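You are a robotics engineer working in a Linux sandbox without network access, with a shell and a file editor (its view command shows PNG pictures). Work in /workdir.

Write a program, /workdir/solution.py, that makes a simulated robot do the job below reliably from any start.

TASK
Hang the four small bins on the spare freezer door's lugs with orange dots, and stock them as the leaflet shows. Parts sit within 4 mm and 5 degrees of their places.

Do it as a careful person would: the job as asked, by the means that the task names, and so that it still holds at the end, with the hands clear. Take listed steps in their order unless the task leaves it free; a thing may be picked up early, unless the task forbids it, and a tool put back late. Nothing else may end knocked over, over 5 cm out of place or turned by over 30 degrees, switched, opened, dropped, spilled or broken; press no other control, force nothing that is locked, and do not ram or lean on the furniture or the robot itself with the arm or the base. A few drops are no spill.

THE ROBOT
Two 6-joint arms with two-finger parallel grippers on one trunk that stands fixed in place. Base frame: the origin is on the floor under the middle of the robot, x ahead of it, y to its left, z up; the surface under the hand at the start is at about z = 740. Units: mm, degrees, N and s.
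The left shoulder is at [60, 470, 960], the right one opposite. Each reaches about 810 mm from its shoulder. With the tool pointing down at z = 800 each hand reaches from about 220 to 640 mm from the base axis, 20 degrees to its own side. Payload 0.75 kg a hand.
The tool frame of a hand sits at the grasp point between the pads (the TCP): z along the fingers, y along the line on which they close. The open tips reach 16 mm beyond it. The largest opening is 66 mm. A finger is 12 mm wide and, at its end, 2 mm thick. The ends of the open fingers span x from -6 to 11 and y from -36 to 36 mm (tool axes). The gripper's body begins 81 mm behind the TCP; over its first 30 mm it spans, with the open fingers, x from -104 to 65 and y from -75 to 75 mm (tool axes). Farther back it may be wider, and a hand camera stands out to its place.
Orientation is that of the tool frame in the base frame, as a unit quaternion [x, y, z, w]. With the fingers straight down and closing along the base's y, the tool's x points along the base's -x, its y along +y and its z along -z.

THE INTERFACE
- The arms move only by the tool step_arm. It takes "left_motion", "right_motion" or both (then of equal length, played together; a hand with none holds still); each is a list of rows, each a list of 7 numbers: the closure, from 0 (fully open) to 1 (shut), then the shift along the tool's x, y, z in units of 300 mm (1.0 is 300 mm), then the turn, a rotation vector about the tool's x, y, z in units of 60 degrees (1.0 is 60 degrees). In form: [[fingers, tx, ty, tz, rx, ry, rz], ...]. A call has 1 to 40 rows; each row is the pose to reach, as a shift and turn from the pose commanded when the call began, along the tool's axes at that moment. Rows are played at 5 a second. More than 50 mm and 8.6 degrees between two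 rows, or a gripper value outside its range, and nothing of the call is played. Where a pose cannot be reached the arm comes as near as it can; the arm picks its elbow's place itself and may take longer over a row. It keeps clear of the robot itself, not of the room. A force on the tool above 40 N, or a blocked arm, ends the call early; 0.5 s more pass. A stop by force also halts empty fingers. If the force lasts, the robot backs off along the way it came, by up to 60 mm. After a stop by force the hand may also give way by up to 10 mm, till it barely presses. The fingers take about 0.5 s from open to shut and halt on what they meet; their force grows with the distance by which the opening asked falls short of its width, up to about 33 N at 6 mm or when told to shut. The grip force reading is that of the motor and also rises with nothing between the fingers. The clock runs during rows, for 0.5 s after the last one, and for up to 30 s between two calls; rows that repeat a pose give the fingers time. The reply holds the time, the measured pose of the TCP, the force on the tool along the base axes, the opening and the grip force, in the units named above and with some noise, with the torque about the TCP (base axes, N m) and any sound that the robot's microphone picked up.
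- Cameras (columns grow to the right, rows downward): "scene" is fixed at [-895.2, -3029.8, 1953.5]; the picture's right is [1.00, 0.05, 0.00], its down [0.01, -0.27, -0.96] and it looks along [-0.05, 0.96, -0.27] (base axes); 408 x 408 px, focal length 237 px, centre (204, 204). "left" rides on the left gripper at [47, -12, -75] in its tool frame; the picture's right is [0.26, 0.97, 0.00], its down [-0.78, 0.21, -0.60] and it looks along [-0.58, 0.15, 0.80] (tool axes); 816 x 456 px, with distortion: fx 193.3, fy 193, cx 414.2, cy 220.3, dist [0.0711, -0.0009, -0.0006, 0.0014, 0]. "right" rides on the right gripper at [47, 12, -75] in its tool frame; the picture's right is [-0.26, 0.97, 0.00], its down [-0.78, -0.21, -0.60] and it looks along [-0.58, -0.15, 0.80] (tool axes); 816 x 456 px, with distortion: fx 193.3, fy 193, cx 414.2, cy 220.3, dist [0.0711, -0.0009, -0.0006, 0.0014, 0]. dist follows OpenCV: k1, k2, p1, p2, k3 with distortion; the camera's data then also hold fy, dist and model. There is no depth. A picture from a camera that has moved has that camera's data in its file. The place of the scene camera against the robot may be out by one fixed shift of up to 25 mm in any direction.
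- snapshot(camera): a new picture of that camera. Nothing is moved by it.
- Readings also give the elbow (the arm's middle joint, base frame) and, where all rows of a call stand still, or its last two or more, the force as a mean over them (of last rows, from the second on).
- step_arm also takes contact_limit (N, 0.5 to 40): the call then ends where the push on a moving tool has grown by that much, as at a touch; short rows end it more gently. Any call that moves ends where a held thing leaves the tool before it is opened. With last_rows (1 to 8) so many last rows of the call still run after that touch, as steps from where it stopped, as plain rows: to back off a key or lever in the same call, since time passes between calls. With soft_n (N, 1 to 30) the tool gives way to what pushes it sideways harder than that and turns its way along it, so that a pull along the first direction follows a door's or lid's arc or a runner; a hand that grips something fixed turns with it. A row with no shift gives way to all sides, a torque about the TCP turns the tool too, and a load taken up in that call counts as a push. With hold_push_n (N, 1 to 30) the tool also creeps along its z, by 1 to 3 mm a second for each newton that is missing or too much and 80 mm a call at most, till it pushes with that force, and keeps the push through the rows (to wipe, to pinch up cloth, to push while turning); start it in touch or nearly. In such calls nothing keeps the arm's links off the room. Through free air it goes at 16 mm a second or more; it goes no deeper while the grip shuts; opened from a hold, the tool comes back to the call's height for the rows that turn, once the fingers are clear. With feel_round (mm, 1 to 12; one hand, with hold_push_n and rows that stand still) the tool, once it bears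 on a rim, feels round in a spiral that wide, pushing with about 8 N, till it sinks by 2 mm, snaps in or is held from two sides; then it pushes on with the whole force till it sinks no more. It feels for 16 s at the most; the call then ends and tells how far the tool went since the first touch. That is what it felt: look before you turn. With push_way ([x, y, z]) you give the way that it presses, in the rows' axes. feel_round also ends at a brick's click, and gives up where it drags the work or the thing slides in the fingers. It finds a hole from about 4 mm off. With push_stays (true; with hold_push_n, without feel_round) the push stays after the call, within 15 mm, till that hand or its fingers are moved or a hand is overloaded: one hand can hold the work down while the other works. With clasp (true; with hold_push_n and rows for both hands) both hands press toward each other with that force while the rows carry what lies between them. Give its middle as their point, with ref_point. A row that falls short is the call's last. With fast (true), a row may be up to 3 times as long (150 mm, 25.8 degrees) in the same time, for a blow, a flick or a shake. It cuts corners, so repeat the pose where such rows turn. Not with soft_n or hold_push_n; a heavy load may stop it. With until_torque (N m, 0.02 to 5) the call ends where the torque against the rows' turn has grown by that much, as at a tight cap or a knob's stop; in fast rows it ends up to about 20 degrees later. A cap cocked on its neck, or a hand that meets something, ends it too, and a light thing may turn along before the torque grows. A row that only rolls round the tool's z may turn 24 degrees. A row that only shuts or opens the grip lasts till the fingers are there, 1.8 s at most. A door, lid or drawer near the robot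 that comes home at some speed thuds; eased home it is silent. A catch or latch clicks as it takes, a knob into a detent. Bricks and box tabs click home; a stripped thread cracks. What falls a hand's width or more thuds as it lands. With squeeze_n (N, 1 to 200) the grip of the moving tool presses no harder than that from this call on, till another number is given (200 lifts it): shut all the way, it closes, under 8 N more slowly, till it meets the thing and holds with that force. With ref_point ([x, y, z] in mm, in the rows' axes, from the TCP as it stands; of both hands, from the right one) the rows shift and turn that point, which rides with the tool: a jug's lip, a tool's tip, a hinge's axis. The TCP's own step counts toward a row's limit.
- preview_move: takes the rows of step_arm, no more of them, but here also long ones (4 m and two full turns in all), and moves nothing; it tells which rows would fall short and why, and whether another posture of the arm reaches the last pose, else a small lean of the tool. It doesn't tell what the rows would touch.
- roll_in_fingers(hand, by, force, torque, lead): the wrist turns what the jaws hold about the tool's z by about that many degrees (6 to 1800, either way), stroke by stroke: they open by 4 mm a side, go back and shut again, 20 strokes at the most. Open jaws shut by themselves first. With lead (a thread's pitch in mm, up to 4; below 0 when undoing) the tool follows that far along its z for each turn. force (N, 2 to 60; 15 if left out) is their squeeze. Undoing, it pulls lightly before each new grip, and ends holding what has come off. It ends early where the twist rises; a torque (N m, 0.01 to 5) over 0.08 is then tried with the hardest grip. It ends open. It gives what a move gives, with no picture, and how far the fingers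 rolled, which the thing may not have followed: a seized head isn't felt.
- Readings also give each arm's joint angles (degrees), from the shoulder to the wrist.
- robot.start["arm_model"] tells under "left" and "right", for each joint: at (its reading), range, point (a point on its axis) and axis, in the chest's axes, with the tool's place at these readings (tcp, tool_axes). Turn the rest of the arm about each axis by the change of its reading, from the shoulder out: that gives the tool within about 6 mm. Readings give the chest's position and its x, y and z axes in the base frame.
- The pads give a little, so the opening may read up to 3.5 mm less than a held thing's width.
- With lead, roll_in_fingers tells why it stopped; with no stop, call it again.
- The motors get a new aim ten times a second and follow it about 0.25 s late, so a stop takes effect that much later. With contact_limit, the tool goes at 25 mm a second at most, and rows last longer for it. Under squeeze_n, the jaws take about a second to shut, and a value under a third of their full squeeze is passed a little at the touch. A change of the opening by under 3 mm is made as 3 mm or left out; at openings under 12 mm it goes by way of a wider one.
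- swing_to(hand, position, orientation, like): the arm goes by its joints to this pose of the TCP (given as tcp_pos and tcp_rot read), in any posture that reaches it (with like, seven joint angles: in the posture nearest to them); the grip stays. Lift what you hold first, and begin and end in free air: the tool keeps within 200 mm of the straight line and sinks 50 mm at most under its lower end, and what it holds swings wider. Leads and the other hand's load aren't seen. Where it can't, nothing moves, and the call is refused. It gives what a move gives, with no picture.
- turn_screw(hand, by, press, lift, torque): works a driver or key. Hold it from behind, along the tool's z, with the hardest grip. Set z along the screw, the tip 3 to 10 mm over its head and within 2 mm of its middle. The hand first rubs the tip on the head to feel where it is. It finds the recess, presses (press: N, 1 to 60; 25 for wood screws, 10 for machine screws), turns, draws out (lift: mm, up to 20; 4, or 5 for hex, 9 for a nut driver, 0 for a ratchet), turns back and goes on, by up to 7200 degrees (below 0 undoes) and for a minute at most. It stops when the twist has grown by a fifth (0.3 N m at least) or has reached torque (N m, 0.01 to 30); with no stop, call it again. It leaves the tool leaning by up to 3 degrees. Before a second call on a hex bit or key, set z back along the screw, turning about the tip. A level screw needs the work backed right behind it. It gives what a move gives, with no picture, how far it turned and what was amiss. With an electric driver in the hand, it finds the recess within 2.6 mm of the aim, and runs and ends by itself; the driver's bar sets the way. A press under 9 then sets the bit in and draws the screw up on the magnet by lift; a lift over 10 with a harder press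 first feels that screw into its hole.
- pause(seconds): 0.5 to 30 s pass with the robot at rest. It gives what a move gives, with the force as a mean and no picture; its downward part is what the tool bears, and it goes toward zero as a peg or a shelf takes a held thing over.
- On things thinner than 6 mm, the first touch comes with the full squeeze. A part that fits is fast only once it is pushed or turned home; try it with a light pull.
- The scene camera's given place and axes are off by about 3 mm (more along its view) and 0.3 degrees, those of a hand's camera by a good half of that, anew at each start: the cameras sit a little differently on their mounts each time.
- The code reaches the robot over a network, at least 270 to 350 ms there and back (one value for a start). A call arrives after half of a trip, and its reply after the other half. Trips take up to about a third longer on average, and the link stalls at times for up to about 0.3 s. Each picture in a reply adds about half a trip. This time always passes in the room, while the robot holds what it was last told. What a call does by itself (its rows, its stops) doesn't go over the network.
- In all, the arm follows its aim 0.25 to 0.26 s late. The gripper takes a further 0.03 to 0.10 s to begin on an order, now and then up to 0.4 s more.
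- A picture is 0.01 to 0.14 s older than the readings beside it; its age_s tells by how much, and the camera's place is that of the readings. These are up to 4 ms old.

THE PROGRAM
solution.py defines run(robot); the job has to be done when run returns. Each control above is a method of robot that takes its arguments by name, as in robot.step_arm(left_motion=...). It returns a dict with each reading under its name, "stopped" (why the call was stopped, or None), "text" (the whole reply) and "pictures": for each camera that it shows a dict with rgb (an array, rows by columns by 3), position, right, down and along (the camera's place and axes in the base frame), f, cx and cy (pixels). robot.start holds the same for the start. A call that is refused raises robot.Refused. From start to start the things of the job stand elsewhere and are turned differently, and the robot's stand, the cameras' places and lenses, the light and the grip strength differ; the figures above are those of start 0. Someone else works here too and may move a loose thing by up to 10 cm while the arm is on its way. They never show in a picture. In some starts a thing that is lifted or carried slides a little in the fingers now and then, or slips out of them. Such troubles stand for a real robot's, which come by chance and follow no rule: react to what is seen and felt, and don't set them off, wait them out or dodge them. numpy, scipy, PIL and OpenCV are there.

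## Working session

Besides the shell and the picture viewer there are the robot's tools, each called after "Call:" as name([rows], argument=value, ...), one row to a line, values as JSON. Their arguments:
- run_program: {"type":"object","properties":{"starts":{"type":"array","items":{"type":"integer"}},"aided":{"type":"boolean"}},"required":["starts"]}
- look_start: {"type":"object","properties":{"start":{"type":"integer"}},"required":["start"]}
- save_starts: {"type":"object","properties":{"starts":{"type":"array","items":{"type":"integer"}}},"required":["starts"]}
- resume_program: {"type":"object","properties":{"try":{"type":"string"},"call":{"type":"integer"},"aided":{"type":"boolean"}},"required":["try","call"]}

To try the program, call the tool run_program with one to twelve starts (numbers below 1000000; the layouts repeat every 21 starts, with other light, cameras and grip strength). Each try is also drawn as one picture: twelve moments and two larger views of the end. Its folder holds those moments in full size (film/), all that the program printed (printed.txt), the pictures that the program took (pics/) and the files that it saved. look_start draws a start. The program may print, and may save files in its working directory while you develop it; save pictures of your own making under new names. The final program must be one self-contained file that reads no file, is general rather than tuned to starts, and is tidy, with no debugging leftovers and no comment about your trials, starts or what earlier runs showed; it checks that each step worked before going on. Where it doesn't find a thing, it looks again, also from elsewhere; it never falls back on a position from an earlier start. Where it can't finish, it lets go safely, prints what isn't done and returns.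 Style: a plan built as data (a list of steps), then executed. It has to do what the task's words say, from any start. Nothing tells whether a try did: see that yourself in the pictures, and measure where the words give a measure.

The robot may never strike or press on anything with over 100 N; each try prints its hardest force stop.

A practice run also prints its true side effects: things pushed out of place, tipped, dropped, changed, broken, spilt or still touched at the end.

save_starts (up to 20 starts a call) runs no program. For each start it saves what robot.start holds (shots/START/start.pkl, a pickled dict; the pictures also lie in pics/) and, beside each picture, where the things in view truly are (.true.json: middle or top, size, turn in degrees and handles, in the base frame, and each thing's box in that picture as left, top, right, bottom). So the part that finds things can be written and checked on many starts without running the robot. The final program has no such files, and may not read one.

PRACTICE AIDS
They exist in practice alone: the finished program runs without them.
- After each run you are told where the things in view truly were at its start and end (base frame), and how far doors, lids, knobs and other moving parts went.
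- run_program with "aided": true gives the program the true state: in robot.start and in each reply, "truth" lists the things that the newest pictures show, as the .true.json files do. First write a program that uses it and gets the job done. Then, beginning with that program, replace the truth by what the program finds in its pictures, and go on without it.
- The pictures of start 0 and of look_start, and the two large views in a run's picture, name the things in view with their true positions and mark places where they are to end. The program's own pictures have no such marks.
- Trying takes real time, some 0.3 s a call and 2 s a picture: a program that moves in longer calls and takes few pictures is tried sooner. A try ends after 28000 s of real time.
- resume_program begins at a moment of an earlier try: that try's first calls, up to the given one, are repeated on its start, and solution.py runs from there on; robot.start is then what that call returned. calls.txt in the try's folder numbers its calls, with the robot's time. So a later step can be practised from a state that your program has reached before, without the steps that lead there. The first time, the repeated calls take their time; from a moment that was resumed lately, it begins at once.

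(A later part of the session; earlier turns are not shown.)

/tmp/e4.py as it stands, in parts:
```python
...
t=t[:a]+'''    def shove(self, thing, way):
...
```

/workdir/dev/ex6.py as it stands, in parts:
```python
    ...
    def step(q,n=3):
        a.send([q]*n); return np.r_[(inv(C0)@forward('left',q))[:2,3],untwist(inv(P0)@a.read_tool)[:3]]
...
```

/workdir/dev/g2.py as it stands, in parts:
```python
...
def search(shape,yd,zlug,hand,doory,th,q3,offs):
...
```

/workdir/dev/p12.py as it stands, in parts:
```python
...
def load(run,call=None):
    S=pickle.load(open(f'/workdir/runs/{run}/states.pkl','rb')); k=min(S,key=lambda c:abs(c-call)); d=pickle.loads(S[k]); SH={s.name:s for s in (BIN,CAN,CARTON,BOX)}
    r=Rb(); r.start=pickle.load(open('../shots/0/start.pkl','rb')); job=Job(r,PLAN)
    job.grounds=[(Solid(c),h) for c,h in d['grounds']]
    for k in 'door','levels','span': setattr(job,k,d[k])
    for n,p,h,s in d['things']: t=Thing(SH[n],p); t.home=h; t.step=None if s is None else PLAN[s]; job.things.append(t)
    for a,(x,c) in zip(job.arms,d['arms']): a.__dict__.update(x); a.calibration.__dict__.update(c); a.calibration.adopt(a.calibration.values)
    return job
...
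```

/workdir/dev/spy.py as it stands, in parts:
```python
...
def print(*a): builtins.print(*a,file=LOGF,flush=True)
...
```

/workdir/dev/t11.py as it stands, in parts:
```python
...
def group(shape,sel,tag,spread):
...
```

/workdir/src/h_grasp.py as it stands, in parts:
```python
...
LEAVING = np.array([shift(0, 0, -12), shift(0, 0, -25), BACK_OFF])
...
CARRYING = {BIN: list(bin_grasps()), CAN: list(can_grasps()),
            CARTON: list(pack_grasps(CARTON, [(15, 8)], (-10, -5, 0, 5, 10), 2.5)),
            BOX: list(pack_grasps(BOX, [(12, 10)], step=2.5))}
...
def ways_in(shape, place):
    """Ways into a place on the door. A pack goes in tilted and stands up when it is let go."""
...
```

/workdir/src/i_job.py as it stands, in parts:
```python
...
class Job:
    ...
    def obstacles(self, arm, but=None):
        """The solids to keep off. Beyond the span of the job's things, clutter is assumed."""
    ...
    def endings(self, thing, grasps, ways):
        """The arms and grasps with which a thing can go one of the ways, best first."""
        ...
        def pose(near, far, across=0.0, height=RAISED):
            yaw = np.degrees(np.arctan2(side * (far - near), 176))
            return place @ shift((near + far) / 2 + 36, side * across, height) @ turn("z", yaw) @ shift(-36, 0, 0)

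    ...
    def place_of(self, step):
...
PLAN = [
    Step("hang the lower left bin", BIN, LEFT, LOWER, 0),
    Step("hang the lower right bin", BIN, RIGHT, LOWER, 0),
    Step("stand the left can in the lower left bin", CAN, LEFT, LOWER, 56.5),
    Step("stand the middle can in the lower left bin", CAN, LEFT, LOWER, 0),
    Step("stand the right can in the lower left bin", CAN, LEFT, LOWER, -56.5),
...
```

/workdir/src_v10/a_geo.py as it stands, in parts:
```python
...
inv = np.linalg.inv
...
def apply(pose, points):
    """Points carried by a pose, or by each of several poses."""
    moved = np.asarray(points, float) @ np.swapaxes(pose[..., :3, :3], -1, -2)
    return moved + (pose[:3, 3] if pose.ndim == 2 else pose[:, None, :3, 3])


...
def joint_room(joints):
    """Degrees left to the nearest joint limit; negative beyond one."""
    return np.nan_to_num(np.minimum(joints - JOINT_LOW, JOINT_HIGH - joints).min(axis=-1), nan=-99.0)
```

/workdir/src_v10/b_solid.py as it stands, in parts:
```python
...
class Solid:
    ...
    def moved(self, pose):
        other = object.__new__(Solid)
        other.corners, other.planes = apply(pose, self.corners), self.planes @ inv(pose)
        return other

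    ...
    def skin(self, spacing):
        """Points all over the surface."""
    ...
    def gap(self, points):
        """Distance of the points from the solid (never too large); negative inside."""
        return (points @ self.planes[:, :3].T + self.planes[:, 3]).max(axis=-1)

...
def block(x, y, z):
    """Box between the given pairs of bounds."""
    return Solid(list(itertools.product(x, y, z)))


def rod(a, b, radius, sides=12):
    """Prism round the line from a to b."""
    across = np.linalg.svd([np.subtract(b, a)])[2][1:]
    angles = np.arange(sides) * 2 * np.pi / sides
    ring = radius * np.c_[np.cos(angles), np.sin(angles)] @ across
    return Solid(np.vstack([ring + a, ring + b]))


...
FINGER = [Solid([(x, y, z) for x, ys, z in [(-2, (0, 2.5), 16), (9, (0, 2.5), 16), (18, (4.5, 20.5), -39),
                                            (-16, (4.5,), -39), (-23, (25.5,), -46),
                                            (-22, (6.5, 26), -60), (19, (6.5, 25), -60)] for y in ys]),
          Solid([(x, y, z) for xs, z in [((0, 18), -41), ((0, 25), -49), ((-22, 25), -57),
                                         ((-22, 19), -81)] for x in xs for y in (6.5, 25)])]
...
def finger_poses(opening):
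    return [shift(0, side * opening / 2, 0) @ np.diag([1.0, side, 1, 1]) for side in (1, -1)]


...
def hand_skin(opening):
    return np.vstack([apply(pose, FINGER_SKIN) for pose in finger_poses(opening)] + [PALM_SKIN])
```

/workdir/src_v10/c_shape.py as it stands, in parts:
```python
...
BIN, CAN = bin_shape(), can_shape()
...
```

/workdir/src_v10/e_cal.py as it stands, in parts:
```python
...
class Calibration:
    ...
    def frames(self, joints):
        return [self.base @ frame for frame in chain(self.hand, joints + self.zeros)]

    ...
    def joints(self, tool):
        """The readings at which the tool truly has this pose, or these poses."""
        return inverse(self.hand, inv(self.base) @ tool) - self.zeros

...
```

```bash
cd /workdir; awk '/^# hang the upper right/{f=1} f' runs/044_start13/log.txt | head -34 | cut -c1-190 | sed 's/the commanded pose.*//'; for r in 043_start3 044_start14 044_start16 044_start12; do echo == $r; grep -B4 -A3 'FAILED' runs/$r/log.txt | cut -c1-150; done
```

```text
# hang the upper right bin t1336 call553
  move left v8.1 from[503. 451.] hd0 tcp[-16. -87.  60.] z[ 0.8  0.  -0.6] x[0.6 0.  0.8]
 556 pick true[503. 451. 774.] yaw0 tilt0/0 err[ 0.   0.3 -0.4] dyaw0.1 tilt0.0 e0.81 c0.91 n151 op24.5 d1.1
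   settle 3 tries miss 0.3 [-0.2 -0.   0.3] bias [-0.   0.1 -0.2  0.2 -0.1 -0.1]
   settle 4 tries miss 1.0 [ 0.3 -0.1  1.2] bias [ 0.   0.5 -0.2  0.3 -0.2 -0.2]
 566 pick true[500. 450. 774.] yaw1 tilt0/0 err[-0.3  1.2 -0.2] dyaw0.5 tilt0.1 e0.83 c0.82 n57 op2.6 d3.4
 568 pick true[498. 452. 794.] yaw1 tilt1/2 err[-0.1  0.  -1.8] dyaw0.0 tilt2.0 e0.85 c0.80 n60 op2.4 d2.3
 571 carry true[451. 238. 804.] yaw0 tilt2/6 err[ 0.9 -0.1 -1.6] dyaw-0.4 tilt0.3 e0.84 c0.72 n60 op2.6 d0.5
 578 check true[451. 238. 774.] yaw0 tilt0/0 err[ 0.3  0.  -0.3] dyaw0.2 tilt0.0 e0.81 c0.76 n147 op18.5 d1.7
  move left v-12.6 from[451. 238.] hd0 tcp[-14.  87.  62.] z[ 0.9  0.  -0.5] x[0.5 0.  0.9]
 581 pick true[451. 238. 774.] yaw0 tilt0/0 err[ 0.6  0.3 -0.9] dyaw0.2 tilt0.0 e0.78 c0.83 n144 op24.5 d0.7
   settle 6 tries miss 4.9 [ 2.9 -2.4  4.4] bias [-0.4  0.9  0.2 -0.1 -0.6 -0.1]
 591 pick true[456. 235. 774.] yaw-4 tilt0/0 err[-0.   0.4 -0.7] dyaw0.3 tilt0.3 e0.78 c0.82 n94 op2.9 d5.2
 593 pick true[456. 242. 786.] yaw-1 tilt4/12 err[0.6 0.3 0. ] dyaw0.7 tilt4.0 e0.81 c0.74 n96 op2.6 d6.7
   WATCH 596 bin [ 577.   16. 1044.] -92.0 9 14
 596 carry true[ 577.   16. 1044.] yaw-2 tilt9/33 err[ 4.9 -3.6 13.5] dyaw2.4 tilt0.9 FAILED op2.6 
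To hang the upper right bin: the bin is not where it should be.
 598 clear_hands true[ 577.   16. 1044.] yaw-2 tilt9/33 err[ 4.8 -3.7 14.1] dyaw2.4 tilt0.8 FAILED op2.7 
   STOP step_arm stopped in row 15 (left hand): the held thing left the tool; 
   TEXT 599 ['heard: thud', 'stopped in row 15 (left hand): the held thing left the tool; 
To hang the upper right bin: the left arm was stopped: stopped in row 15 (left hand): the held thing left the tool; 
   WATCH 603 bin [441. 400. 774.] -10.0 0 262
 find 7 views 10 things 5s
  move left v-11.8 from[441. 400.] hd80 tcp[-14.  87.  61.] z[ 0.8  0.  -0.5] x[0.5 0.  0.8]
 621 pick true[441. 400. 774.] yaw80 tilt0/0 err[-0.6  0.8 -0.5] dyaw-0.1 tilt0.0 e0.86 c0.90 n140 op24.0 d1.9
   settle 0 tries miss 1.9 [-0.8 -1.8  0.4] bias [ 0.1 -0.1 -0.  -0.   0.  -0. ]
   settle 6 tries miss 3.7 [ 2.4 -0.5  4. ] bias [-0.9  0.8  0.5  0.9 -0.9 -0.4]
 630 pick true[444. 402. 774.] yaw74 tilt0/0 err[-0.5  0.2 -0.7] dyaw0.5 tilt0.3 e0.78 c0.85 n92 op3.7 d5.5
   WATCH 632 bin [439. 418. 789.] -9.0 3 10
 632 pick true[439. 418. 789.] yaw81 tilt3/10 err[-0.7  1.  -0.1] dyaw0.0 tilt3.4 e0.81 c0.85 n99 op2.6 d11.9
   STOP step_arm stopped in row 19 (left hand): the held thing left the tool; 
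   TEXT 634 ['heard: thud', 'stopped in row 19 (left hand): the held thing left the tool; 
To hang the upper right bin: the left arm was stopped: stopped in row 19 (left hand): the held thing left the tool; 
   WATCH 638 bin [280. 172.  30.] -62.0 180 814
== 043_start3
 158 set_down true[630. 223. 853.] yaw72 tilt0/0 err[-1.   0.4 -0. ] dyaw0.0 tilt0.8 e0.79 c0.83 n37 op48.4 d0.7
    down true[630. 222. 845.] yaw72 tilt1/1 err[-0.  -0.3  0.8] dyaw0.0 tilt0.4 j3 55
    open true[629. 222. 845.] yaw72 tilt2/2 err[ 1.9 -1.   2.5] dyaw0.0 tilt0.7 j3 54
 167 check true[629. 222. 845.] yaw72 tilt2/2 err[-0.2  0.8 -0.3] dyaw0.0 tilt1.3 e0.66 c0.85 n55 op62.4 d1.5
 167 check-nb true[627. 278. 845.] yaw59 tilt2/2 err[-0.1 -0.4 -0.3] dyaw0.0 tilt1.3 FAILED op62.4 
# stand the right can in the lower left bin t408 call167
  move left v-5.1 from[ 376. -161.] hd-69 tcp[ -3.   0. 102.] z[ 0.6  0.  -0.8] x[-0.8  0.  -0.6]
 170 pick true[ 376. -161.  793.] yaw-2 tilt0/0 err[0.3 0.1 0.5] dyaw0.0 tilt0.0 e0.87 c0.84 n91 op66.0 d0.5
--
 407 pick true[454. 239. 774.] yaw0 tilt0/0 err[ 0.5 -0.9 -0.8] dyaw-0.2 tilt0.0 e0.81 c0.83 n138 op24.5 d0.9
   settle 6 tries miss 4.4 [ 2.1 -2.1  4.6] bias [-0.5  0.9  0.5 -0.2 -0.7 -0.1]
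 418 pick true[457. 237. 774.] yaw-8 tilt0/0 err[-0.5 -1.2 -1.1] dyaw0.7 tilt0.3 e0.74 c0.82 n84 op4.0 d7.1
   WATCH 420 bin [463. 245. 784.] -91.0 5 14
 420 pick true[463. 245. 784.] yaw-1 tilt5/15 err[-13.8  -3.1   2.3] dyaw-6.3 tilt2.6 FAILED op2.5 
To hang the upper right bin: the bin is not where it should be.
   WATCH 423 bin [459. 248. 805.] -91.0 6 14
 423 clear_hands true[459. 248. 805.] yaw-1 tilt6/21 err[-12.8  -3.6   4.2] dyaw-6.3 tilt3.9 FAILED op2.5 
   WATCH 433 bin [464. 233. 774.] -123.0 0 12
 433 check true[464. 233. 774.] yaw-33 tilt0/0 err[ 1.3 -1.4 -0.7] dyaw-0.1 tilt0.0 e0.85 c0.79 n145 op18.5 d14.0
 find 7 views 10 things 5s
== 044_start14
 155 set_down true[630. 222. 851.] yaw54 tilt0/0 err[-0.5  0.   0.2] dyaw0.0 tilt0.4 e0.79 c0.81 n41 op48.9 d0.4
    down true[631. 222. 845.] yaw55 tilt1/1 err[-0.8  0.3  1.1] dyaw0.0 tilt0.4 j3 64
    open true[630. 222. 845.] yaw54 tilt2/2 err[ 0.9 -1.1  0.9] dyaw0.0 tilt0.5 j3 63
 163 check true[630. 222. 845.] yaw54 tilt2/2 err[-1.   0.8 -0.5] dyaw0.0 tilt0.8 e0.75 c0.85 n54 op59.0 d1.6
 163 check-nb true[630. 279. 845.] yaw10 tilt2/2 err[-0.6  0.   0.3] dyaw0.0 tilt1.3 FAILED op59.0 
# stand the right can in the lower left bin t400 call163
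  move left v-3.6 from[ 380. -143.] hd-81 tcp[ -3.   0. 102.] z[ 0.6  0.  -0.8] x[-0.8  0.  -0.6]
 166 pick true[ 380. -143.  793.] yaw7 tilt0/0 err[-0.8 -0.3  0.1] dyaw0.0 tilt0.0 e0.85 c0.82 n91 op66.0 d0.9
--
 379 set_down true[615. -33. 902.] yaw-1 tilt18/10 err[ 0.4 -0.6 -0.2] dyaw0.2 tilt17.9 e0.89 c0.65 n43 op42.1 d0.1
    down true[616. -32. 890.] yaw1 tilt17/9 err[-0.5 -1.8 -0.4] dyaw-0.1 tilt16.8 j3 35
    open true[622. -32. 889.] yaw1 tilt11/6 err[-6.2 -1.6 -0.3] dyaw-0.0 tilt16.9 j3 35
 388 check true[631. -32. 887.] yaw1 tilt2/2 err[ 0.1 -0.4 -0.3] dyaw-0.2 tilt2.1 e0.60 c0.31 n101 op63.7 d2.1
 388 check-nb true[626.  51. 887.] yaw1 tilt2/1 err[ 0.5  0.5 -0.1] dyaw-0.2 tilt2.1 FAILED op63.7 
  shove right v-6.7 cost11.0 z [ 0.8  0.1 -0.6] x [-0.6 -0.1 -0.8] stroke [-1.5 -0.  -1.3]
 393 reach_for true[631. -32. 887.] yaw1 tilt2/2 err[ 0.1 -0.5  0.4] dyaw0.1 tilt2.4 e0.83 c0.74 n104 op66.0 d0.7
   settle 6 tries miss 1.1 [ 0.5 -0.7  1. ] bias [-0.   0.3  0.1 -0.2  0.1  0.2]
--
 476 check true[ 628.  221. 1002.] yaw0 tilt0/0 err[ 0.3  0.3 -1.9] dyaw0.4 tilt0.3 e0.71 c0.54 n122 op15.3 d2.1
# hang the upper right bin t1163 call476
  move left v8.0 from[503. 451.] hd0 tcp[-16. -87.  60.] z[ 0.8  0.  -0.6] x[0.6 0.  0.8]
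   WATCH 479 bin [447. 464. 774.] -88.0 0 57
 479 pick true[447. 464. 774.] yaw2 tilt0/0 err[ 55.7 -13.5   1. ] dyaw-1.9 tilt0.0 FAILED op24.2 
To hang the upper right bin: the bin is not where it should be.
 find 7 views 10 things 5s
  move left v8.1 from[447. 464.] hd2 tcp[-17. -87.  60.] z[ 0.7  0.  -0.7] x[0.7 0.  0.7]
== 044_start16
 162 set_down true[631. 223. 851.] yaw-58 tilt0/1 err[-1.5 -0.6  0.8] dyaw0.0 tilt0.7 e0.76 c0.81 n42 op49.1 d0.4
    down true[630. 223. 846.] yaw-58 tilt1/1 err[-1.3  0.1  0.3] dyaw0.0 tilt0.1 j3 63
    open true[628. 223. 845.] yaw-58 tilt2/2 err[1.6 0.3 2.4] dyaw0.0 tilt0.4 j3 63
 171 check true[628. 223. 845.] yaw-58 tilt2/2 err[-1.1 -0.2 -0.7] dyaw0.0 tilt0.9 e0.65 c0.72 n56 op62.0 d0.9
 171 check-nb true[628. 280. 845.] yaw57 tilt2/2 err[ 0.4 -0.1 -0.5] dyaw0.0 tilt1.7 FAILED op62.0 
# stand the right can in the lower left bin t411 call171
  move right v11.5 from[ 499. -242.] hd-63 tcp[ 3.  0. 85.] z[ 0.  0. -1.] x[-1.  0. -0.]
 176 pick true[ 499. -242.  793.] yaw23 tilt0/0 err[-0.8 -0.6 -1.3] dyaw0.0 tilt0.0 e0.74 c0.12 n59 op65.8 d1.3
--
   settle 6 tries miss 2.5 [3.  0.4 1.3] bias [ 0.1 -0.4  0.4 -0.  -0.5  0.2]
    down true[614. -34. 889.] yaw0 tilt15/8 err[-0.  -0.6  0.4] dyaw0.5 tilt15.0 j3 30
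   WATCH 360 carton [623. -33. 887.] 92.0 2 10
    open true[623. -33. 887.] yaw2 tilt2/1 err[-9.7 -1.3  2.6] dyaw-1.7 tilt14.8 j3 29
 362 check true[623. -33. 887.] yaw2 tilt2/1 err[ 6.  -1.3  0. ] dyaw-2.0 tilt0.0 FAILED op64.2 
To stand the right carton in the lower right bin: the carton is not where it should be.
 365 inspect true[623. -33. 887.] yaw2 tilt2/1 err[-0.1  0.1 -0.2] dyaw-0.3 tilt2.2 e0.52 c0.53 n123 op0.0 d6.3
  shove left v1.1 cost3.5 z [ 0.7 -0.4 -0.6] x [ 0.6 -0.3  0.8] stroke [4.7 0.1 0. ]
--
 378 shove true[625. -33. 887.] yaw-1 tilt2/1 err[0.6 0.7 0. ] dyaw0.3 tilt1.8 e0.67 c0.63 n112 op0.0 d2.0
 380 shove true[628. -32. 887.] yaw-3 tilt2/1 err[ 0.   0.3 -0. ] dyaw0.1 tilt1.8 e0.67 c0.58 n106 op0.0 d2.5
 382 shove true[630. -33. 887.] yaw-1 tilt2/1 err[-0.1  0.4  0. ] dyaw0.1 tilt1.8 e0.69 c0.62 n108 op0.0 d2.0
 386 check true[630. -33. 887.] yaw-1 tilt2/1 err[0.8 0.9 0. ] dyaw0.5 tilt3.1 e0.77 c0.72 n150 op66.0 d1.3
 386 check-nb true[628.  50. 887.] yaw0 tilt2/1 err[-0.2 -0.3  0.3] dyaw0.3 tilt2.1 FAILED op66.0 
  shove right v-7.5 cost14.5 z [ 0.8  0.1 -0.5] x [-0.5 -0.1 -0.9] stroke [-1.7  0.  -1.4]
 390 reach_for true[630. -33. 887.] yaw-1 tilt2/1 err[-0.1 -0.2  0.4] dyaw0.4 tilt2.4 e0.85 c0.73 n106 op66.0 d1.5
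   settle 5 tries miss 0.6 [ 0.1 -0.2  0.5] bias [-0.1 -0.1  0.2  0.1 -0.   0. ]
--
   settle 0 tries miss 1.5 [-1.3  0.4  2. ] bias [ 0.1  0.3  0.  -0.2 -0.   0.4]
 459 pick true[433. 254. 774.] yaw21 tilt0/0 err[ 0.4  0.1 -0.2] dyaw0.2 tilt0.3 e0.77 c0.80 n103 op2.4 d0.4
 461 pick true[433. 255. 795.] yaw22 tilt1/5 err[ 0.4 -0.2  0. ] dyaw-0.5 tilt1.8 e0.76 c0.78 n103 op2.4 d0.5
 464 carry true[ 579.  222. 1022.] yaw1 tilt0/1 err[-0.   0.1 -0.2] dyaw-0.5 tilt0.2 e0.75 c0.58 n103 op2.4 d0.4
 470 hang true[ 621.  224. 1021.] yaw0 tilt0/1 err[0.3 0.4 0.2] dyaw-0.2 tilt0.3 FAILED op2.4 
To hang the upper left bin: the bin is not where it should be.
 473 clear_hands true[ 579.  224. 1021.] yaw0 tilt0/1 err[ 0.5 -0.5  1. ] dyaw0.6 tilt0.6 e0.57 c0.32 n101 op2.4 d0.7
 481 check true[420. 228. 774.] yaw0 tilt0/0 err[ 0.8 -0.6 -0.5] dyaw-0.3 tilt0.0 e0.84 c0.74 n135 op18.5 d4.4
== 044_start12
 186 set_down true[629. 223. 854.] yaw65 tilt0/0 err[-0.5 -0.9  0.1] dyaw0.0 tilt0.3 e0.73 c0.79 n41 op48.7 d0.3
    down true[631. 222. 846.] yaw64 tilt0/0 err[-0.9 -0.7  0.4] dyaw0.0 tilt0.2 j3 61
    open true[629. 222. 845.] yaw64 tilt2/2 err[ 0.8 -0.8  1.1] dyaw0.0 tilt0.0 j3 61
 196 check true[629. 222. 845.] yaw64 tilt2/2 err[-0.9 -0.6 -0.6] dyaw0.0 tilt1.0 e0.76 c0.85 n55 op55.7 d1.2
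 196 check-nb true[626. 280. 845.] yaw-51 tilt2/3 err[ 0.6 -0.3 -2.1] dyaw0.0 tilt1.5 FAILED op55.7 
# stand the right can in the lower left bin t493 call196
  move right v10.4 from[ 633. -237.] hd-25 tcp[-1.  0. 86.] z[ 0.5  0.  -0.9] x[-0.9  0.  -0.5]
   WATCH 201 can [ 589. -158.  789.] -177.0 0 90
 201 pick true[ 589. -158.  789.] yaw-87 tilt0/0 err[ 44.3 -78.8   0.4] dyaw0.0 tilt0.0 FAILED op65.8 
To stand the right can in the lower left bin: the can is not where it should be.
 find 7 views 10 things 9s
  move right v10.3 from[ 589. -158.] hd-7 tcp[-1.  0. 86.] z[ 0.4  0.  -0.9] x[-0.9  0.  -0.4]
--
    down true[614. -33. 890.] yaw0 tilt16/10 err[ 0.6 -1.   1. ] dyaw-0.1 tilt15.7 j3 31
   WATCH 400 carton [628. -33. 887.] 90.0 2 15
    open true[628. -33. 887.] yaw0 tilt2/1 err[-14.3   0.    5.2] dyaw-0.7 tilt16.0 j3 31
 402 check true[628. -33. 887.] yaw0 tilt2/1 err[0.2 0.7 0.7] dyaw-0.4 tilt1.8 e0.82 c0.52 n104 op63.8 d3.0
 402 check-nb true[628.  51. 887.] yaw1 tilt2/1 err[-0.   0.1  0.4] dyaw0.0 tilt1.8 FAILED op63.8 
# hang the upper left bin t1021 call402
  move left v6.3 from[395. 442.] hd-0 tcp[-17. -87.  59.] z[ 0.6  0.  -0.8] x[0.8 0.  0.6]
 405 pick true[395. 442. 774.] yaw0 tilt0/0 err[ 0.4 -1.4 -0.4] dyaw-0.4 tilt0.0 e0.79 c0.73 n133 op23.8 d1.2
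```

```bash
cd /workdir/dev; export PYTHONPATH=$PYTHONPATH:../src; cat > q5.py <<'E'
import glob,re
rows=[]
for f in sorted(glob.glob('/workdir/runs/0[3-9][0-9]_start*/log.txt')):
    L=open(f).read().split('\n'); step=''
    for i,l in enumerate(L):
        if l.startswith('#'): step=l
        if l.strip().startswith('move') and 'hang' in step:
            z=re.search(r'z\[(.*?)\]',l).group(1).split(); x=re.search(r' x\[(.*?)\]',l).group(1).split(); import math
            pitch=round(math.degrees(math.atan2(float(z[0]),-float(z[2])))/2.5)*2.5
            tcp=re.search(r'tcp\[(.*?)\]',l).group(1).split()
            blk=L[i+1:i+9]; pk=[k for k,m in enumerate(blk) if ' pick true' in m]
            if len(pk)<3: continue
            st=[m for m in blk[pk[0]:pk[1]] if 'settle' in m]
            s=re.search(r'miss ([0-9.]+) (\[.*?\])',st[-1]).groups() if st else ('','')
            d=[blk[k].split()[-1] for k in pk[1:3]]; t=re.search(r'tilt(\d+/\d+)',blk[pk[2]]).group(1)
            rows.append((pitch,f.split('/')[-2],step[11:22],l.split()[1],l.split()[2],re.search(r'from(\[.*?\]) hd(\S+)',l).groups(),tcp[1],'up' if float(x[2])>0 else 'dn',s[0],s[1],d,t))
for r in sorted(rows):
    if r[0]>=52: print(*r)
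import collections; print(collections.Counter(r[0] for r in rows))
E
python3 q5.py | sed "s/'//g; s/  */ /g"
```

```text
52.5 030_start2 upper right left v7.4 ([503. 451.], 0) -87. up 1.8 [-1.8 0.1 -1.2] [d2.3, d2.5] 2/7
52.5 030_start5 upper right left v-7.0 ([486. 236.], 20) 87. up [d1.0, d3.2] 2/7
52.5 030_start5 upper right left v7.3 ([503. 450.], -0) -87. up 0.6 [ 0. -0.2 -0.7] [d0.8, d1.4] 1/4
52.5 030_start7 upper right left v-6.8 ([490. 234.], 17) 87. up [d1.4, d1.6] 2/5
52.5 037_start0 upper right left v8.1 ([503. 450.], -0) -87. up 2.5 [ 1.4 -1.7 1.7] [d4.2, d1.9] 1/3
52.5 037_start2 upper right left v-10.8 ([494. 239.], 0) 87. up 1.6 [ 1.1 -0.4 1.5] [d2.4, d3.0] 2/5
52.5 037_start2 upper right left v8.0 ([503. 451.], 0) -87. up 0.9 [0.7 0.2 0.8] [d1.3, d1.8] 1/4
52.5 037_start5 upper right left v-11.2 ([494. 238.], -0) 87. up 2.8 [ 2.1 -0.8 2.4] [d2.2, d5.1] 2/7
52.5 037_start5 upper right left v8.0 ([503. 450.], -0) -87. up 1.7 [ 1.4 -0.4 1.6] [d2.4, d3.0] 0/2
52.5 037_start7 upper right left v-8.8 ([473. 250.], 20) 87. up 2.8 [ 1.7 -1.1 2.6] [d4.1, d5.2] 2/7
52.5 037_start7 upper right left v7.6 ([496. 440.], 1) -87. up 1.0 [0.8 0.1 0.9] [d3.6, d1.1] 1/3
52.5 039_start0 upper left left v-8.8 ([397. 239.], 0) -87. dn [d2.7, d1.0] 0/1
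52.5 039_start2 upper left left v-8.8 ([397. 239.], 0) -87. dn [d2.9, d0.9] 1/3
52.5 042_start0 upper left left v-8.8 ([397. 239.], 0) -87. dn [d2.5, d1.4] 0/1
52.5 042_start12 upper left left v-8.8 ([393. 230.], 0) -87. dn [d1.9, d1.7] 1/3
52.5 042_start3 upper left left v-8.8 ([397. 239.], 0) -87. dn 1.7 [-1.7 0.2 0.9] [d2.8, d0.8] 1/3
52.5 043_start1 upper right left v8.1 ([503. 450.], 0) -87. up 1.2 [ 0.7 -0.1 1.3] [d3.3, d1.1] 1/3
52.5 043_start10 upper right left v5.5 ([503. 501.], 0) -87. up 1.3 [0.6 0.8 1.1] [d4.1, d2.1] 1/5
52.5 043_start3 upper right left v8.1 ([503. 451.], -0) -87. up 0.7 [ 0.3 -0.1 0.6] [d1.6, d2.4] 1/2
52.5 043_start8 upper right left v8.1 ([492. 425.], 1) -87. up 1.3 [0.4 0.9 1.2] [d4.5, d1.2] 1/2
52.5 043_start9 upper right left v8.0 ([503. 451.], 0) -87. up 1.4 [ 0.8 -0.9 0.7] [d3.1, d1.2] 0/1
52.5 044_start11 upper right left v8.1 ([503. 451.], -0) -87. up 2.4 [ 0.7 -2.1 1.2] [d3.5, d1.6] 1/5
52.5 044_start12 upper right left v8.1 ([501. 440.], -0) -87. up [d1.7, d1.4] 0/1
52.5 044_start13 upper right left v8.1 ([503. 451.], 0) -87. up 1.0 [ 0.3 -0.1 1.2] [d3.4, d2.3] 1/2
52.5 044_start14 upper right left v-11.3 ([495. 239.], 0) 87. up 2.1 [ 0.7 -1.1 2.3] [d3.5, d3.6] 2/6
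52.5 044_start14 upper right left v8.0 ([503. 451.], 0) -87. up [d1.0, d1.2] 0/0
52.5 044_start15 upper right left v8.0 ([503. 451.], 0) -87. up 1.6 [ 0.7 -1.2 1.1] [d3.1, d1.9] 1/3
52.5 044_start16 upper right left v7.6 ([497. 444.], 1) -87. up 1.4 [0.2 1.3 0.7] [d3.1, d1.9] 1/2
57.5 037_start0 upper right left v-11.6 ([453. 238.], -0) 87. up 5.2 [ 3.4 -1.7 4.9] [d4.4, d7.8] 2/8
57.5 043_start3 upper right left v-11.7 ([454. 238.], 0) 87. up 4.4 [ 2.1 -2.1 4.6] [d7.1, op2.5] 5/15
57.5 043_start3 upper right left v-13.6 ([464. 232.], -33) 87. up 3.8 [2.9 0.6 3.5] [d2.4, d6.2] 4/12
57.5 043_start8 upper right left v-11.5 ([455. 210.], -0) 87. up 3.1 [ 0.5 -1.3 3.9] [d3.5, d5.8] 2/8
57.5 043_start9 upper right left v-11.8 ([451. 237.], -0) 87. up 4.5 [ 2.8 -1.8 4.3] [d4.2, d6.5] 3/9
57.5 044_start12 upper right left v-12.0 ([449. 227.], -0) 87. up 1.9 [ 1. -0.6 2.2] [d2.4, d3.0] 1/5
57.5 044_start13 upper right left v-11.8 ([441. 400.], 80) 87. up 3.7 [ 2.4 -0.5 4. ] [d5.5, d11.9] 3/10
57.5 044_start15 upper right left v-11.6 ([453. 238.], -0) 87. up 5.0 [ 3. -2.1 4.5] [d6.1, d5.8] 3/10
57.5 044_start16 upper right left v-11.0 ([474. 257.], 21) 87. up 4.0 [ 2.6 -0.9 4.1] [d5.3, d4.7] 3/10
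60.0 030_start0 upper right left v-6.8 ([475. 243.], 20) 87. up 2.4 [1.5 0.7 2.3] [d10.6, d4.1] 3/11
60.0 030_start2 upper right left v-6.7 ([477. 238.], 20) 87. up [d1.0, d6.9] 3/11
60.0 030_start7 upper right left v-6.7 ([474. 231.], 17) 87. up 3.0 [ 1.8 -1.1 3. ] [d13.2, op2.3] 5/16
60.0 043_start1 upper right left v-12.8 ([454. 239.], 0) 87. up 3.4 [ 2.3 -0.6 3.5] [d3.2, d6.0] 2/8
60.0 044_start11 upper right left v-12.8 ([454. 238.], -0) 87. up 3.7 [ 2.3 -1. 3.7] [d3.7, d7.6] 3/9
60.0 044_start13 upper right left v-12.6 ([451. 238.], 0) 87. up 4.9 [ 2.9 -2.4 4.4] [d5.2, d6.7] 4/12
Counter({37.5: 99, 52.5: 28, 57.5: 9, 60.0: 6, 45.0: 3})
```

```bash
cd /workdir/dev; export PYTHONPATH=$PYTHONPATH:../src; cat > q6.py <<'E'
from p12 import *
np.set_printoptions(precision=0,suppress=True,linewidth=200)
for run,call,si in ('044_start13',553,8),('044_start13',84,1):
    job=load(run,call); step=PLAN[si]; ways=ways_in(BIN,job.place_of(step)); th=[t for t in job.things if t.shape is BIN and not t.step][0]
    for v,arm,g,w in job.endings(th,CARRYING,ways):
        tools=np.array(w.poses[::-1])@g.lifted; tools=np.concatenate([tools,tools[:1]@LEAVING]); j=arm.calibration.joints(tools); sol=job.obstacles(arm,th); sk=hand_skin(g.going)
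        fr=arm.calibration.frames(j); pts=apply(fr[6],sk)
        gg=np.array([[q.gap(p).min() for q in sol] for p in pts]); a,b=np.unravel_index(gg.argmin(),gg.shape)
        print(si,arm.hand,f'v{v:.1f} side{g.pose[1,3]:.0f} pitch{np.degrees(np.arctan2(g.pose[0,2],-g.pose[2,2])):.1f} up{g.pose[2,0]>0} cost{g.cost:.1f} room{gg.min():.1f} at{a} sol{b}',sk[sol[b].gap(pts[a]).argmin()],'lim',np.fmin(joint_room(j),j[:,2]-28).min().round())
E
python3 q6.py
```

```text
8 right v-9.0 side-87 pitch60.0 upTrue cost6.8 room2.0 at1 sol7 [ 2. 10. 12.] lim 9.0
8 left v-9.6 side87 pitch57.5 upTrue cost5.6 room1.2 at1 sol8 [ 10. -10.  12.] lim 9.0
8 left v-9.7 side87 pitch60.0 upTrue cost6.8 room1.2 at0 sol8 [ 10. -10.  12.] lim 13.0
8 right v-10.1 side-87 pitch65.0 upTrue cost9.0 room2.0 at1 sol7 [ 2. 10. 12.] lim 16.0
8 right v-11.3 side-87 pitch57.5 upTrue cost5.6 room2.0 at1 sol7 [ 2. 10. 12.] lim 3.0
8 right v-11.9 side-87 pitch65.0 upFalse cost11.0 room2.0 at1 sol7 [  2. -10.  12.] lim 14.0
8 left v-12.0 side87 pitch55.0 upTrue cost4.5 room1.2 at1 sol8 [ 10. -10.  12.] lim 3.0
8 left v-12.0 side87 pitch60.0 upFalse cost8.8 room1.3 at0 sol8 [ 2. 10. 12.] lim 11.0
8 left v-12.1 side87 pitch65.0 upTrue cost9.0 room1.2 at0 sol8 [  2. -10.  12.] lim 20.0
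8 left v-12.9 side87 pitch57.5 upFalse cost7.6 room1.3 at0 sol8 [ 2. 10. 12.] lim 6.0
8 right v-13.1 side-87 pitch60.0 upFalse cost8.8 room1.7 at0 sol7 [ -6. -10.   6.] lim 6.0
8 left v-13.9 side87 pitch65.0 upFalse cost11.0 room1.2 at1 sol8 [ 2. 10. 12.] lim 19.0
1 right v-1.5 side-87 pitch40.0 upTrue cost0.8 room2.1 at1 sol7 [10. 10. 12.] lim 14.0
1 right v-2.3 side-87 pitch45.0 upTrue cost1.5 room2.1 at0 sol7 [10. 10. 12.] lim 16.0
1 right v-3.1 side-87 pitch50.0 upTrue cost2.2 room2.1 at1 sol7 [10. 10. 12.] lim 17.0
1 left v-3.5 side87 pitch40.0 upTrue cost0.8 room1.3 at0 sol8 [ 10. -10.  12.] lim 15.0
1 right v-4.2 side-87 pitch52.5 upTrue cost3.4 room2.1 at0 sol7 [10. 10. 12.] lim 17.0
1 left v-4.3 side87 pitch45.0 upTrue cost1.5 room1.3 at1 sol8 [ 10. -10.  12.] lim 17.0
1 left v-5.0 side87 pitch35.0 upTrue cost0.0 room0.5 at1 sol8 [ 66. -26. -68.] lim 12.0
1 left v-5.1 side87 pitch50.0 upTrue cost2.2 room1.3 at1 sol8 [ 10. -10.  12.] lim 18.0
1 right v-5.5 side-87 pitch55.0 upTrue cost4.5 room2.0 at1 sol7 [ 2. 10. 12.] lim 17.0
1 right v-6.1 side-87 pitch50.0 upFalse cost4.2 room1.7 at0 sol7 [ -6. -10.   6.] lim 16.0
1 left v-6.2 side87 pitch52.5 upTrue cost3.4 room1.3 at0 sol8 [ 10. -10.  12.] lim 18.0
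1 right v-6.6 side-87 pitch57.5 upTrue cost5.6 room2.0 at0 sol7 [ 2. 10. 12.] lim 18.0
1 right v-6.8 side-87 pitch35.0 upTrue cost0.0 room0.5 at0 sol7 [ 66.  26. -68.] lim 7.0
1 left v-6.8 side87 pitch50.0 upFalse cost4.2 room1.4 at0 sol8 [-3. 10. 13.] lim 17.0
1 left v-7.4 side87 pitch55.0 upTrue cost4.5 room1.2 at1 sol8 [ 10. -10.  12.] lim 18.0
1 right v-7.4 side-87 pitch52.5 upFalse cost5.4 room1.6 at1 sol7 [ -6. -10.   6.] lim 17.0
1 right v-7.8 side-87 pitch60.0 upTrue cost6.8 room2.0 at0 sol7 [ 2. 10. 12.] lim 18.0
1 left v-8.2 side87 pitch52.5 upFalse cost5.4 room1.3 at0 sol8 [ 2. 10. 12.] lim 18.0
1 left v-8.5 side87 pitch57.5 upTrue cost5.6 room1.2 at0 sol8 [ 10. -10.  12.] lim 19.0
1 right v-8.6 side-87 pitch55.0 upFalse cost6.5 room1.6 at1 sol7 [ -6. -10.   6.] lim 17.0
1 left v-9.7 side87 pitch60.0 upTrue cost6.8 room1.2 at1 sol8 [ 10. -10.  12.] lim 19.0
1 right v-9.7 side-87 pitch57.5 upFalse cost7.6 room1.6 at0 sol7 [ -6. -10.   6.] lim 17.0
1 left v-10.1 side87 pitch55.0 upFalse cost6.5 room1.0 at1 sol8 [-6. 10.  6.] lim 18.0
1 left v-10.5 side87 pitch57.5 upFalse cost7.6 room1.3 at0 sol8 [ 2. 10. 12.] lim 18.0
1 right v-10.5 side-87 pitch60.0 upFalse cost8.8 room1.7 at0 sol7 [ -6. -10.   6.] lim 17.0
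1 left v-11.6 side87 pitch60.0 upFalse cost8.8 room1.3 at1 sol8 [ 2. 10. 12.] lim 18.0
1 right v-11.9 side-87 pitch65.0 upFalse cost11.0 room2.0 at0 sol7 [  2. -10.  12.] lim 17.0
1 left v-12.1 side87 pitch65.0 upTrue cost9.0 room1.2 at0 sol8 [  2. -10.  12.] lim 18.0
1 left v-13.9 side87 pitch65.0 upFalse cost11.0 room1.2 at0 sol8 [ 2. 10. 12.] lim 18.0
```

```bash
cd /workdir/dev; export PYTHONPATH=$PYTHONPATH:../src; cat > q7.py <<'E'
from h_grasp import *
np.set_printoptions(precision=1,suppress=True,linewidth=200)
corner = [(-30.5 - 8.3 * np.sin(a), 79 + 8.3 * np.cos(a), 56.7) for a in np.linspace(0, np.pi / 2, 4)]
half=np.array([(-11, 87.3, 56.7)] + corner+[(-38.8,0,56.7)])
pts=np.vstack([rod(a,b,3,16).skin(1) for a,b in zip(half,half[1:])])
hook=block((5,30),(88,96.5),(49,54)).skin(1)
def gaps(tool,op):
    p=apply(inv(tool),pts); h=apply(inv(tool),hook)
    return [round(min(s.moved(f).gap(q).min() for s in FINGER),1) for f in finger_poses(op) for q in (p,)]+[round(min(s.moved(f).gap(h).min() for s in FINGER for f in finger_poses(op)),1)]
for g in CARRYING[BIN]:
    t=g.pose
    if t[1,3]>0:
        tip=apply(t,[(-2,0,16),(9,0,16)])
        print(f"pitch{np.degrees(np.arctan2(t[0,2],-t[2,2])):.1f}",'up' if t[2,0]>0 else 'dn',t[:3,3],'tips',tip[:,[0,2]].ravel(),'open',np.array(gaps(t,24)),'shut',np.array(gaps(t,3)))
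E
python3 q7.py; sed -n 1,52p ../src/b_solid.py
```

```text
pitch35.0 dn [-11.3  86.8  58.5] tips [-0.5 46.5 -9.5 40.2] open [9.6 6.5 6.4] shut [-0.8  0.2  6. ]
pitch35.0 up [-17.   86.8  59.2] tips [-9.5 45.  -0.5 51.3] open [4.9 9.3 4.4] shut [-0.1 -1.1  4.4]
pitch40.0 dn [-12.3  86.8  61. ] tips [-0.5 50.  -8.9 43. ] open [9.4 6.1 4.9] shut [-1.  -0.   4.8]
pitch40.0 up [-17.7  86.8  60.8] tips [-8.9 47.2 -0.5 54.3] open [4.4 9.2 4.3] shut [-0.3 -1.3  4.3]
pitch45.0 dn [-11.7  86.8  60.5] tips [ 1.  50.6 -6.8 42.8] open [9.5 4.5 3.6] shut [-0.9  0.   3.3]
pitch45.0 up [-16.7  86.8  59.8] tips [-6.8 47.   1.  54.8] open [2.5 9.3 3.4] shut [-0.2 -1.2  3.4]
pitch50.0 dn [-11.   86.8  60.2] tips [ 2.5 51.5 -4.6 43.1] open [9.6 2.8 2.6] shut [-0.9  0.1  2.1]
pitch50.0 up [-15.5  86.8  59.5] tips [-4.6 47.7  2.5 56.1] open [1.  9.3 3.3] shut [-0.1 -1.1  3.3]
pitch52.5 dn [-10.7  86.8  60.5] tips [ 3.2 52.3 -3.4 43.6] open [9.6 2.2 2.3] shut [-0.9  0.1  1.4]
pitch52.5 up [-14.9  86.8  59.5] tips [-3.4 48.2  3.2 56.9] open [0.3 9.4 3.2] shut [-0.1 -1.1  3.2]
pitch55.0 dn [-10.3  86.8  60.8] tips [ 4.  53.2 -2.3 44.2] open [9.6 1.6 2.1] shut [-0.8  0.2  0.9]
pitch55.0 up [-14.3  86.8  59.8] tips [-2.3 48.9  4.  57.9] open [-0.2  9.4  3.1] shut [-0.2 -1.   3.1]
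pitch57.5 dn [-10.6  86.8  62. ] tips [ 4.  55.1 -1.9 45.8] open [9.6 1.5 2.1] shut [-0.9  0.1  1.4]
pitch57.5 up [-14.3  86.8  60.8] tips [-1.9 50.5  4.  59.7] open [-0.2  9.4  3.9] shut [-0.2 -1.1  3.9]
pitch60.0 dn [-10.9  86.8  63.2] tips [ 4.  57.  -1.5 47.5] open [9.5 1.5 2.4] shut [-0.9  0.1  2.4]
pitch60.0 up [-14.4  86.8  61.8] tips [-1.5 52.   4.  61.5] open [-0.2  9.3  4.6] shut [-0.2 -1.1  4.6]
pitch65.0 dn [-11.3  86.8  65.5] tips [ 4.  60.6 -0.6 50.6] open [9.4 1.5 3.7] shut [-1.  -0.   3.7]
pitch65.0 up [-14.3  86.8  63.5] tips [-0.6 54.9  4.  64.9] open [-0.6  9.3  5.5] shut [-0.5 -0.9  5.5]
from a_geo import *

# ------------------------------------------------------------------ solids


def spaced(a, b, spacing, ends=False):
    """Points along a line."""
    count = max(1, round(norm(np.subtract(b, a)) / spacing))
    shares = np.linspace(0, 1, count + 1) if ends else (np.arange(count) + 0.5) / count
    return np.asarray(a) + shares[:, None] * np.subtract(b, a)


class Solid:
    """Convex body round the given corners."""

    def __init__(self, corners):
        self.hull = ConvexHull(np.asarray(corners, float))
        self.corners = self.hull.points[self.hull.vertices]
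        self.planes = np.unique(self.hull.equations.round(5), axis=0)

    def moved(self, pose):
        other = object.__new__(Solid)
        other.corners, other.planes = apply(pose, self.corners), self.planes @ inv(pose)
        return other

    def edges(self):
        """Both ends and both face normals of each edge."""
        normals = self.hull.equations[:, :3]
        for face, neighbours in enumerate(self.hull.neighbors):
            for k, other in enumerate(neighbours):
                if other > face and normals[face] @ normals[other] < 0.9999:
                    a, b = self.hull.points[np.delete(self.hull.simplices[face], k)]
                    yield a, b, normals[face], normals[other]

    def skin(self, spacing):
        """Points all over the surface."""
        points = [self.corners] + [spaced(a, b, spacing) for a, b, _, _ in self.edges()]
        for a, b, c in self.hull.points[self.hull.simplices]:
            count = int(max(norm(b - a), norm(c - a)) / spacing) + 1
            points += [spaced(a + (b - a) * s, a + (c - a) * s, spacing)
                       for s in np.linspace(0, 1, count + 1)[1:]]
        points = np.vstack(points)
        return points[np.unique((points / (0.7 * spacing)).round(), axis=0, return_index=True)[1]]

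    def gap(self, points):
        """Distance of the points from the solid (never too large); negative inside."""
        return (points @ self.planes[:, :3].T + self.planes[:, 3]).max(axis=-1)

    def hides(self, eye, points, margin=0.0):
        """Which points lie behind the solid, grown by the margin, as seen from the eye."""
        start = self.planes[:, :3] @ eye + self.planes[:, 3] - margin
        rate = (points - eye) @ self.planes[:, :3].T + 1e-9
```

```bash
cd /workdir; for r in 039_start0 039_start2 042_start0 042_start12 042_start3; do grep -A11 -E 'move left v-8.8' runs/$r/log.txt | grep -E 'pick|carry|hang|check|settle' | cut -c1-125 | sed 's/ c0\.[0-9]*//; s/  */ /g'; echo; done; python3 dev/q5.py >/dev/null; sed -i 's/if r\[0\]>=52/if r[0]<52 and r[7]=="dn"/' dev/q5.py; python3 dev/q5.py | sed "s/'//g; s/  */ /g" | tail -8
```

```text
 4 pick true[397. 239. 774.] yaw0 tilt0/0 err[ 0.4 -0.8 -0.8] dyaw-0.0 tilt0.0 e0.77 n161 op24.1 d1.2
 7 pick true[396. 239. 774.] yaw0 tilt0/0 err[-1.4 -0.5 -0.5] dyaw-1.0 tilt0.2 e0.73 n101 op2.2 d2.7
 9 pick true[394. 241. 795.] yaw0 tilt0/1 err[-1. -0.7 -1. ] dyaw-0.9 tilt0.7 e0.69 n101 op2.2 d1.0
 12 carry true[ 579. 223. 1024.] yaw1 tilt0/2 err[-0.8 0.4 0.7] dyaw-1.0 tilt1.4 e0.74 n100 op2.2 d1.6
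 19 hang true[ 622. 222. 1023.] yaw1 tilt1/2 err[-0.1 -0.3 0.4] dyaw-1.0 tilt0.5 e0.58 n100 op2.2 d0.2
 27 check true[ 627. 221. 1002.] yaw0 tilt2/3 err[-0.3 0.3 -0.8] dyaw-0.0 tilt1.9 e0.69 n151 op12.2 d2.0
 30 pick true[499. -35. 793.] yaw2 tilt0/0 err[-0.3 0.7 0. ] dyaw0.0 tilt0.0 e0.89 n83 op65.5 d0.8
 settle 1 tries miss 1.5 [1.2 0.9 0.8] bias [-0.1 -0.1 0.5 -0.1 -0.3 -0.3]
 33 pick true[499. -35. 793.] yaw2 tilt0/0 err[-0.4 0.4 0.3] dyaw0.3 tilt0.1 e0.88 n81 op65.5 d0.4

 4 pick true[397. 239. 774.] yaw0 tilt0/0 err[ 0.5 -0.6 -0.6] dyaw-0.0 tilt0.0 e0.80 n160 op24.2 d1.0
 7 pick true[397. 239. 774.] yaw0 tilt0/0 err[-2.3 -1. -0.1] dyaw-0.4 tilt0.3 e0.76 n105 op2.3 d2.9
 9 pick true[397. 238. 796.] yaw0 tilt1/3 err[-3.8 -0.9 0.2] dyaw-0.5 tilt1.3 e0.71 n104 op2.3 d0.9
 12 carry true[ 581. 222. 1023.] yaw0 tilt1/2 err[-1.5 -0.7 0.6] dyaw-0.8 tilt2.2 e0.80 n107 op2.3 d2.8
 17 hang true[ 622. 223. 1023.] yaw1 tilt2/3 err[-1.7 -1.1 0.5] dyaw-0.8 tilt0.3 e0.81 n107 op2.3 d0.3
 24 check true[ 628. 222. 1002.] yaw0 tilt1/1 err[-1.5 -0.6 0.1] dyaw-0.2 tilt0.7 e0.77 n149 op12.3 d2.2
 27 pick true[499. -35. 793.] yaw2 tilt0/0 err[-0.1 -0.3 0.3] dyaw-0.1 tilt0.0 e0.91 n85 op66.0 d0.5
 settle 0 tries miss 1.8 [ 1. -0.6 4.5] bias [-0. 0. 0.1 0.2 -0. -0.2]
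 29 pick true[499. -35. 793.] yaw2 tilt0/0 err[-0.7 0.2 0.6] dyaw0.2 tilt0.2 e0.80 n81 op66.0 d0.8

 4 pick true[397. 239. 774.] yaw0 tilt0/0 err[ 0.2 -0.5 -0.8] dyaw-0.0 tilt0.0 e0.79 n161 op24.1 d0.9
 9 pick true[396. 239. 774.] yaw0 tilt0/0 err[-1.2 -0.4 -0.5] dyaw-0.7 tilt0.2 e0.71 n97 op2.2 d2.5
 11 pick true[396. 241. 796.] yaw0 tilt0/1 err[-3.4 -0.3 -0.9] dyaw-0.3 tilt0.8 e0.69 n96 op2.2 d1.4
 14 carry true[ 582. 223. 1025.] yaw0 tilt1/3 err[-2.1 0.5 -0.2] dyaw0.3 tilt1.6 e0.69 n95 op2.2 d1.5
 20 hang true[ 625. 222. 1023.] yaw-1 tilt1/1 err[-1.7 1. -0.1] dyaw0.9 tilt0.2 e0.54 n95 op2.2 d0.3
 29 check true[ 628. 222. 1002.] yaw0 tilt1/2 err[-0.9 -1. -0.5] dyaw-0.2 tilt1.2 e0.65 n150 op12.2 d2.2
 32 pick true[499. -35. 793.] yaw2 tilt0/0 err[-2.2 5.6 2.7] dyaw0.4 tilt0.0 e0.89 n85 op65.5 d6.6
 36 pick true[499. -35. 793.] yaw2 tilt0/0 err[-1. 3.2 0.7] dyaw0.2 tilt0.3 e0.92 n81 op65.5 d3.4
 settle 4 tries miss 0.5 [-0.1 -0.4 -0.3] bias [ 0.1 0.1 -0. 0.1 -0.1 -0.3]

 4 pick true[393. 230. 774.] yaw0 tilt0/0 err[ 0.2 -1.5 -0.5] dyaw-0.6 tilt0.0 e0.82 n159 op23.8 d1.6
 8 pick true[392. 229. 774.] yaw0 tilt0/0 err[-0.8 -0.4 -0.5] dyaw-1.4 tilt0.3 e0.77 n103 op2.3 d1.9
 10 pick true[391. 229. 796.] yaw0 tilt1/3 err[-0.1 -0.7 0.4] dyaw-0.8 tilt1.9 e0.74 n100 op2.3 d1.7
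 13 carry true[ 579. 221. 1021.] yaw1 tilt2/2 err[-1.1 0.2 0.9] dyaw-1.3 tilt0.3 e0.76 n100 op2.3 d0.3
 20 hang true[ 624. 221. 1023.] yaw1 tilt2/3 err[-0.6 0.1 1.5] dyaw-1.4 tilt0.3 e0.76 n100 op2.3 d0.1
 28 check true[ 627. 222. 1002.] yaw0 tilt2/3 err[-0.6 0. -0.4] dyaw-0.5 tilt2.0 e0.84 n150 op12.2 d2.0
 31 pick true[483. -73. 793.] yaw-3 tilt0/0 err[-0.5 0.5 0.7] dyaw-0.0 tilt0.0 e0.86 n86 op65.8 d1.0
 33 pick true[483. -73. 793.] yaw-3 tilt0/0 err[-0.2 0.2 0.7] dyaw0.1 tilt0.0 e0.94 n74 op65.8 d0.4
 37 pick true[485. -75. 824.] yaw-3 tilt1/3 err[-0.7 0. 0.5] dyaw-0.1 tilt1.0 e0.96 n71 op45.8 d1.1

 4 pick true[397. 239. 774.] yaw0 tilt0/0 err[ 0.7 -0.5 -1.2] dyaw0.1 tilt0.0 e0.82 n161 op24.5 d1.5
 settle 0 tries miss 1.7 [-1.7 0.2 0.9] bias [-0. -0. 0. -0.1 0. 0. ]
 8 pick true[397. 239. 774.] yaw0 tilt0/0 err[-1.8 -1.8 -0.7] dyaw-0.6 tilt0.3 e0.74 n96 op2.5 d2.8
 10 pick true[396. 239. 796.] yaw1 tilt1/3 err[-2.4 -1.8 -0.4] dyaw-1.3 tilt1.2 e0.74 n95 op2.5 d0.8
 13 carry true[ 582. 225. 1025.] yaw1 tilt0/1 err[-1.2 -1.8 0.8] dyaw-1.0 tilt1.6 e0.80 n95 op2.5 d1.6
 20 hang true[ 623. 224. 1022.] yaw1 tilt1/3 err[-1.5 -1.8 1.6] dyaw-1.1 tilt0.3 e0.80 n93 op2.5 d0.2
 settle 5 tries miss 0.7 [-1.1 -0.9 0.3] bias [-0. -0.2 0. -0.3 0.1 -0.2]
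 32 check true[ 628. 222. 1002.] yaw0 tilt1/1 err[-1.3 -0.2 0. ] dyaw-0.3 tilt1.0 e0.81 n149 op12.5 d1.8
 35 pick true[491. -46. 793.] yaw3 tilt0/0 err[-0. -0.5 0.3] dyaw0.1 tilt0.0 e0.92 n85 op66.0 d0.6

37.5 030_start7 upper right left v5.3 ([390. 439.], 1) -87. dn 1.7 [-1.5 -0.6 -1.4] [d1.8, d22.3] 3/9
37.5 037_start7 upper left left v5.4 ([391. 440.], 1) -87. dn 0.9 [-0.8 -0.1 -1.2] [d1.1, d0.4] 1/4
37.5 043_start10 lower right left v9.1 ([396. 290.], 0) -87. dn 0.8 [ 0.4 -0.4 0.7] [d1.2, d1.1] 1/3
37.5 043_start8 upper left left v7.2 ([387. 423.], 1) -87. dn [d1.3, d0.5] 1/3
37.5 043_start9 upper left left v5.3 ([397. 451.], 0) -87. dn 0.7 [-0.1 0.7 0.3] [d0.6, d0.8] 1/3
37.5 044_start15 upper left left v5.2 ([397. 451.], -0) -87. dn [d1.2, d1.3] 1/1
37.5 044_start16 upper left left v6.2 ([391. 443.], 1) -87. dn [d0.7, d0.9] 1/2
Counter({37.5: 99, 52.5: 28, 57.5: 9, 60.0: 6, 45.0: 3})
```

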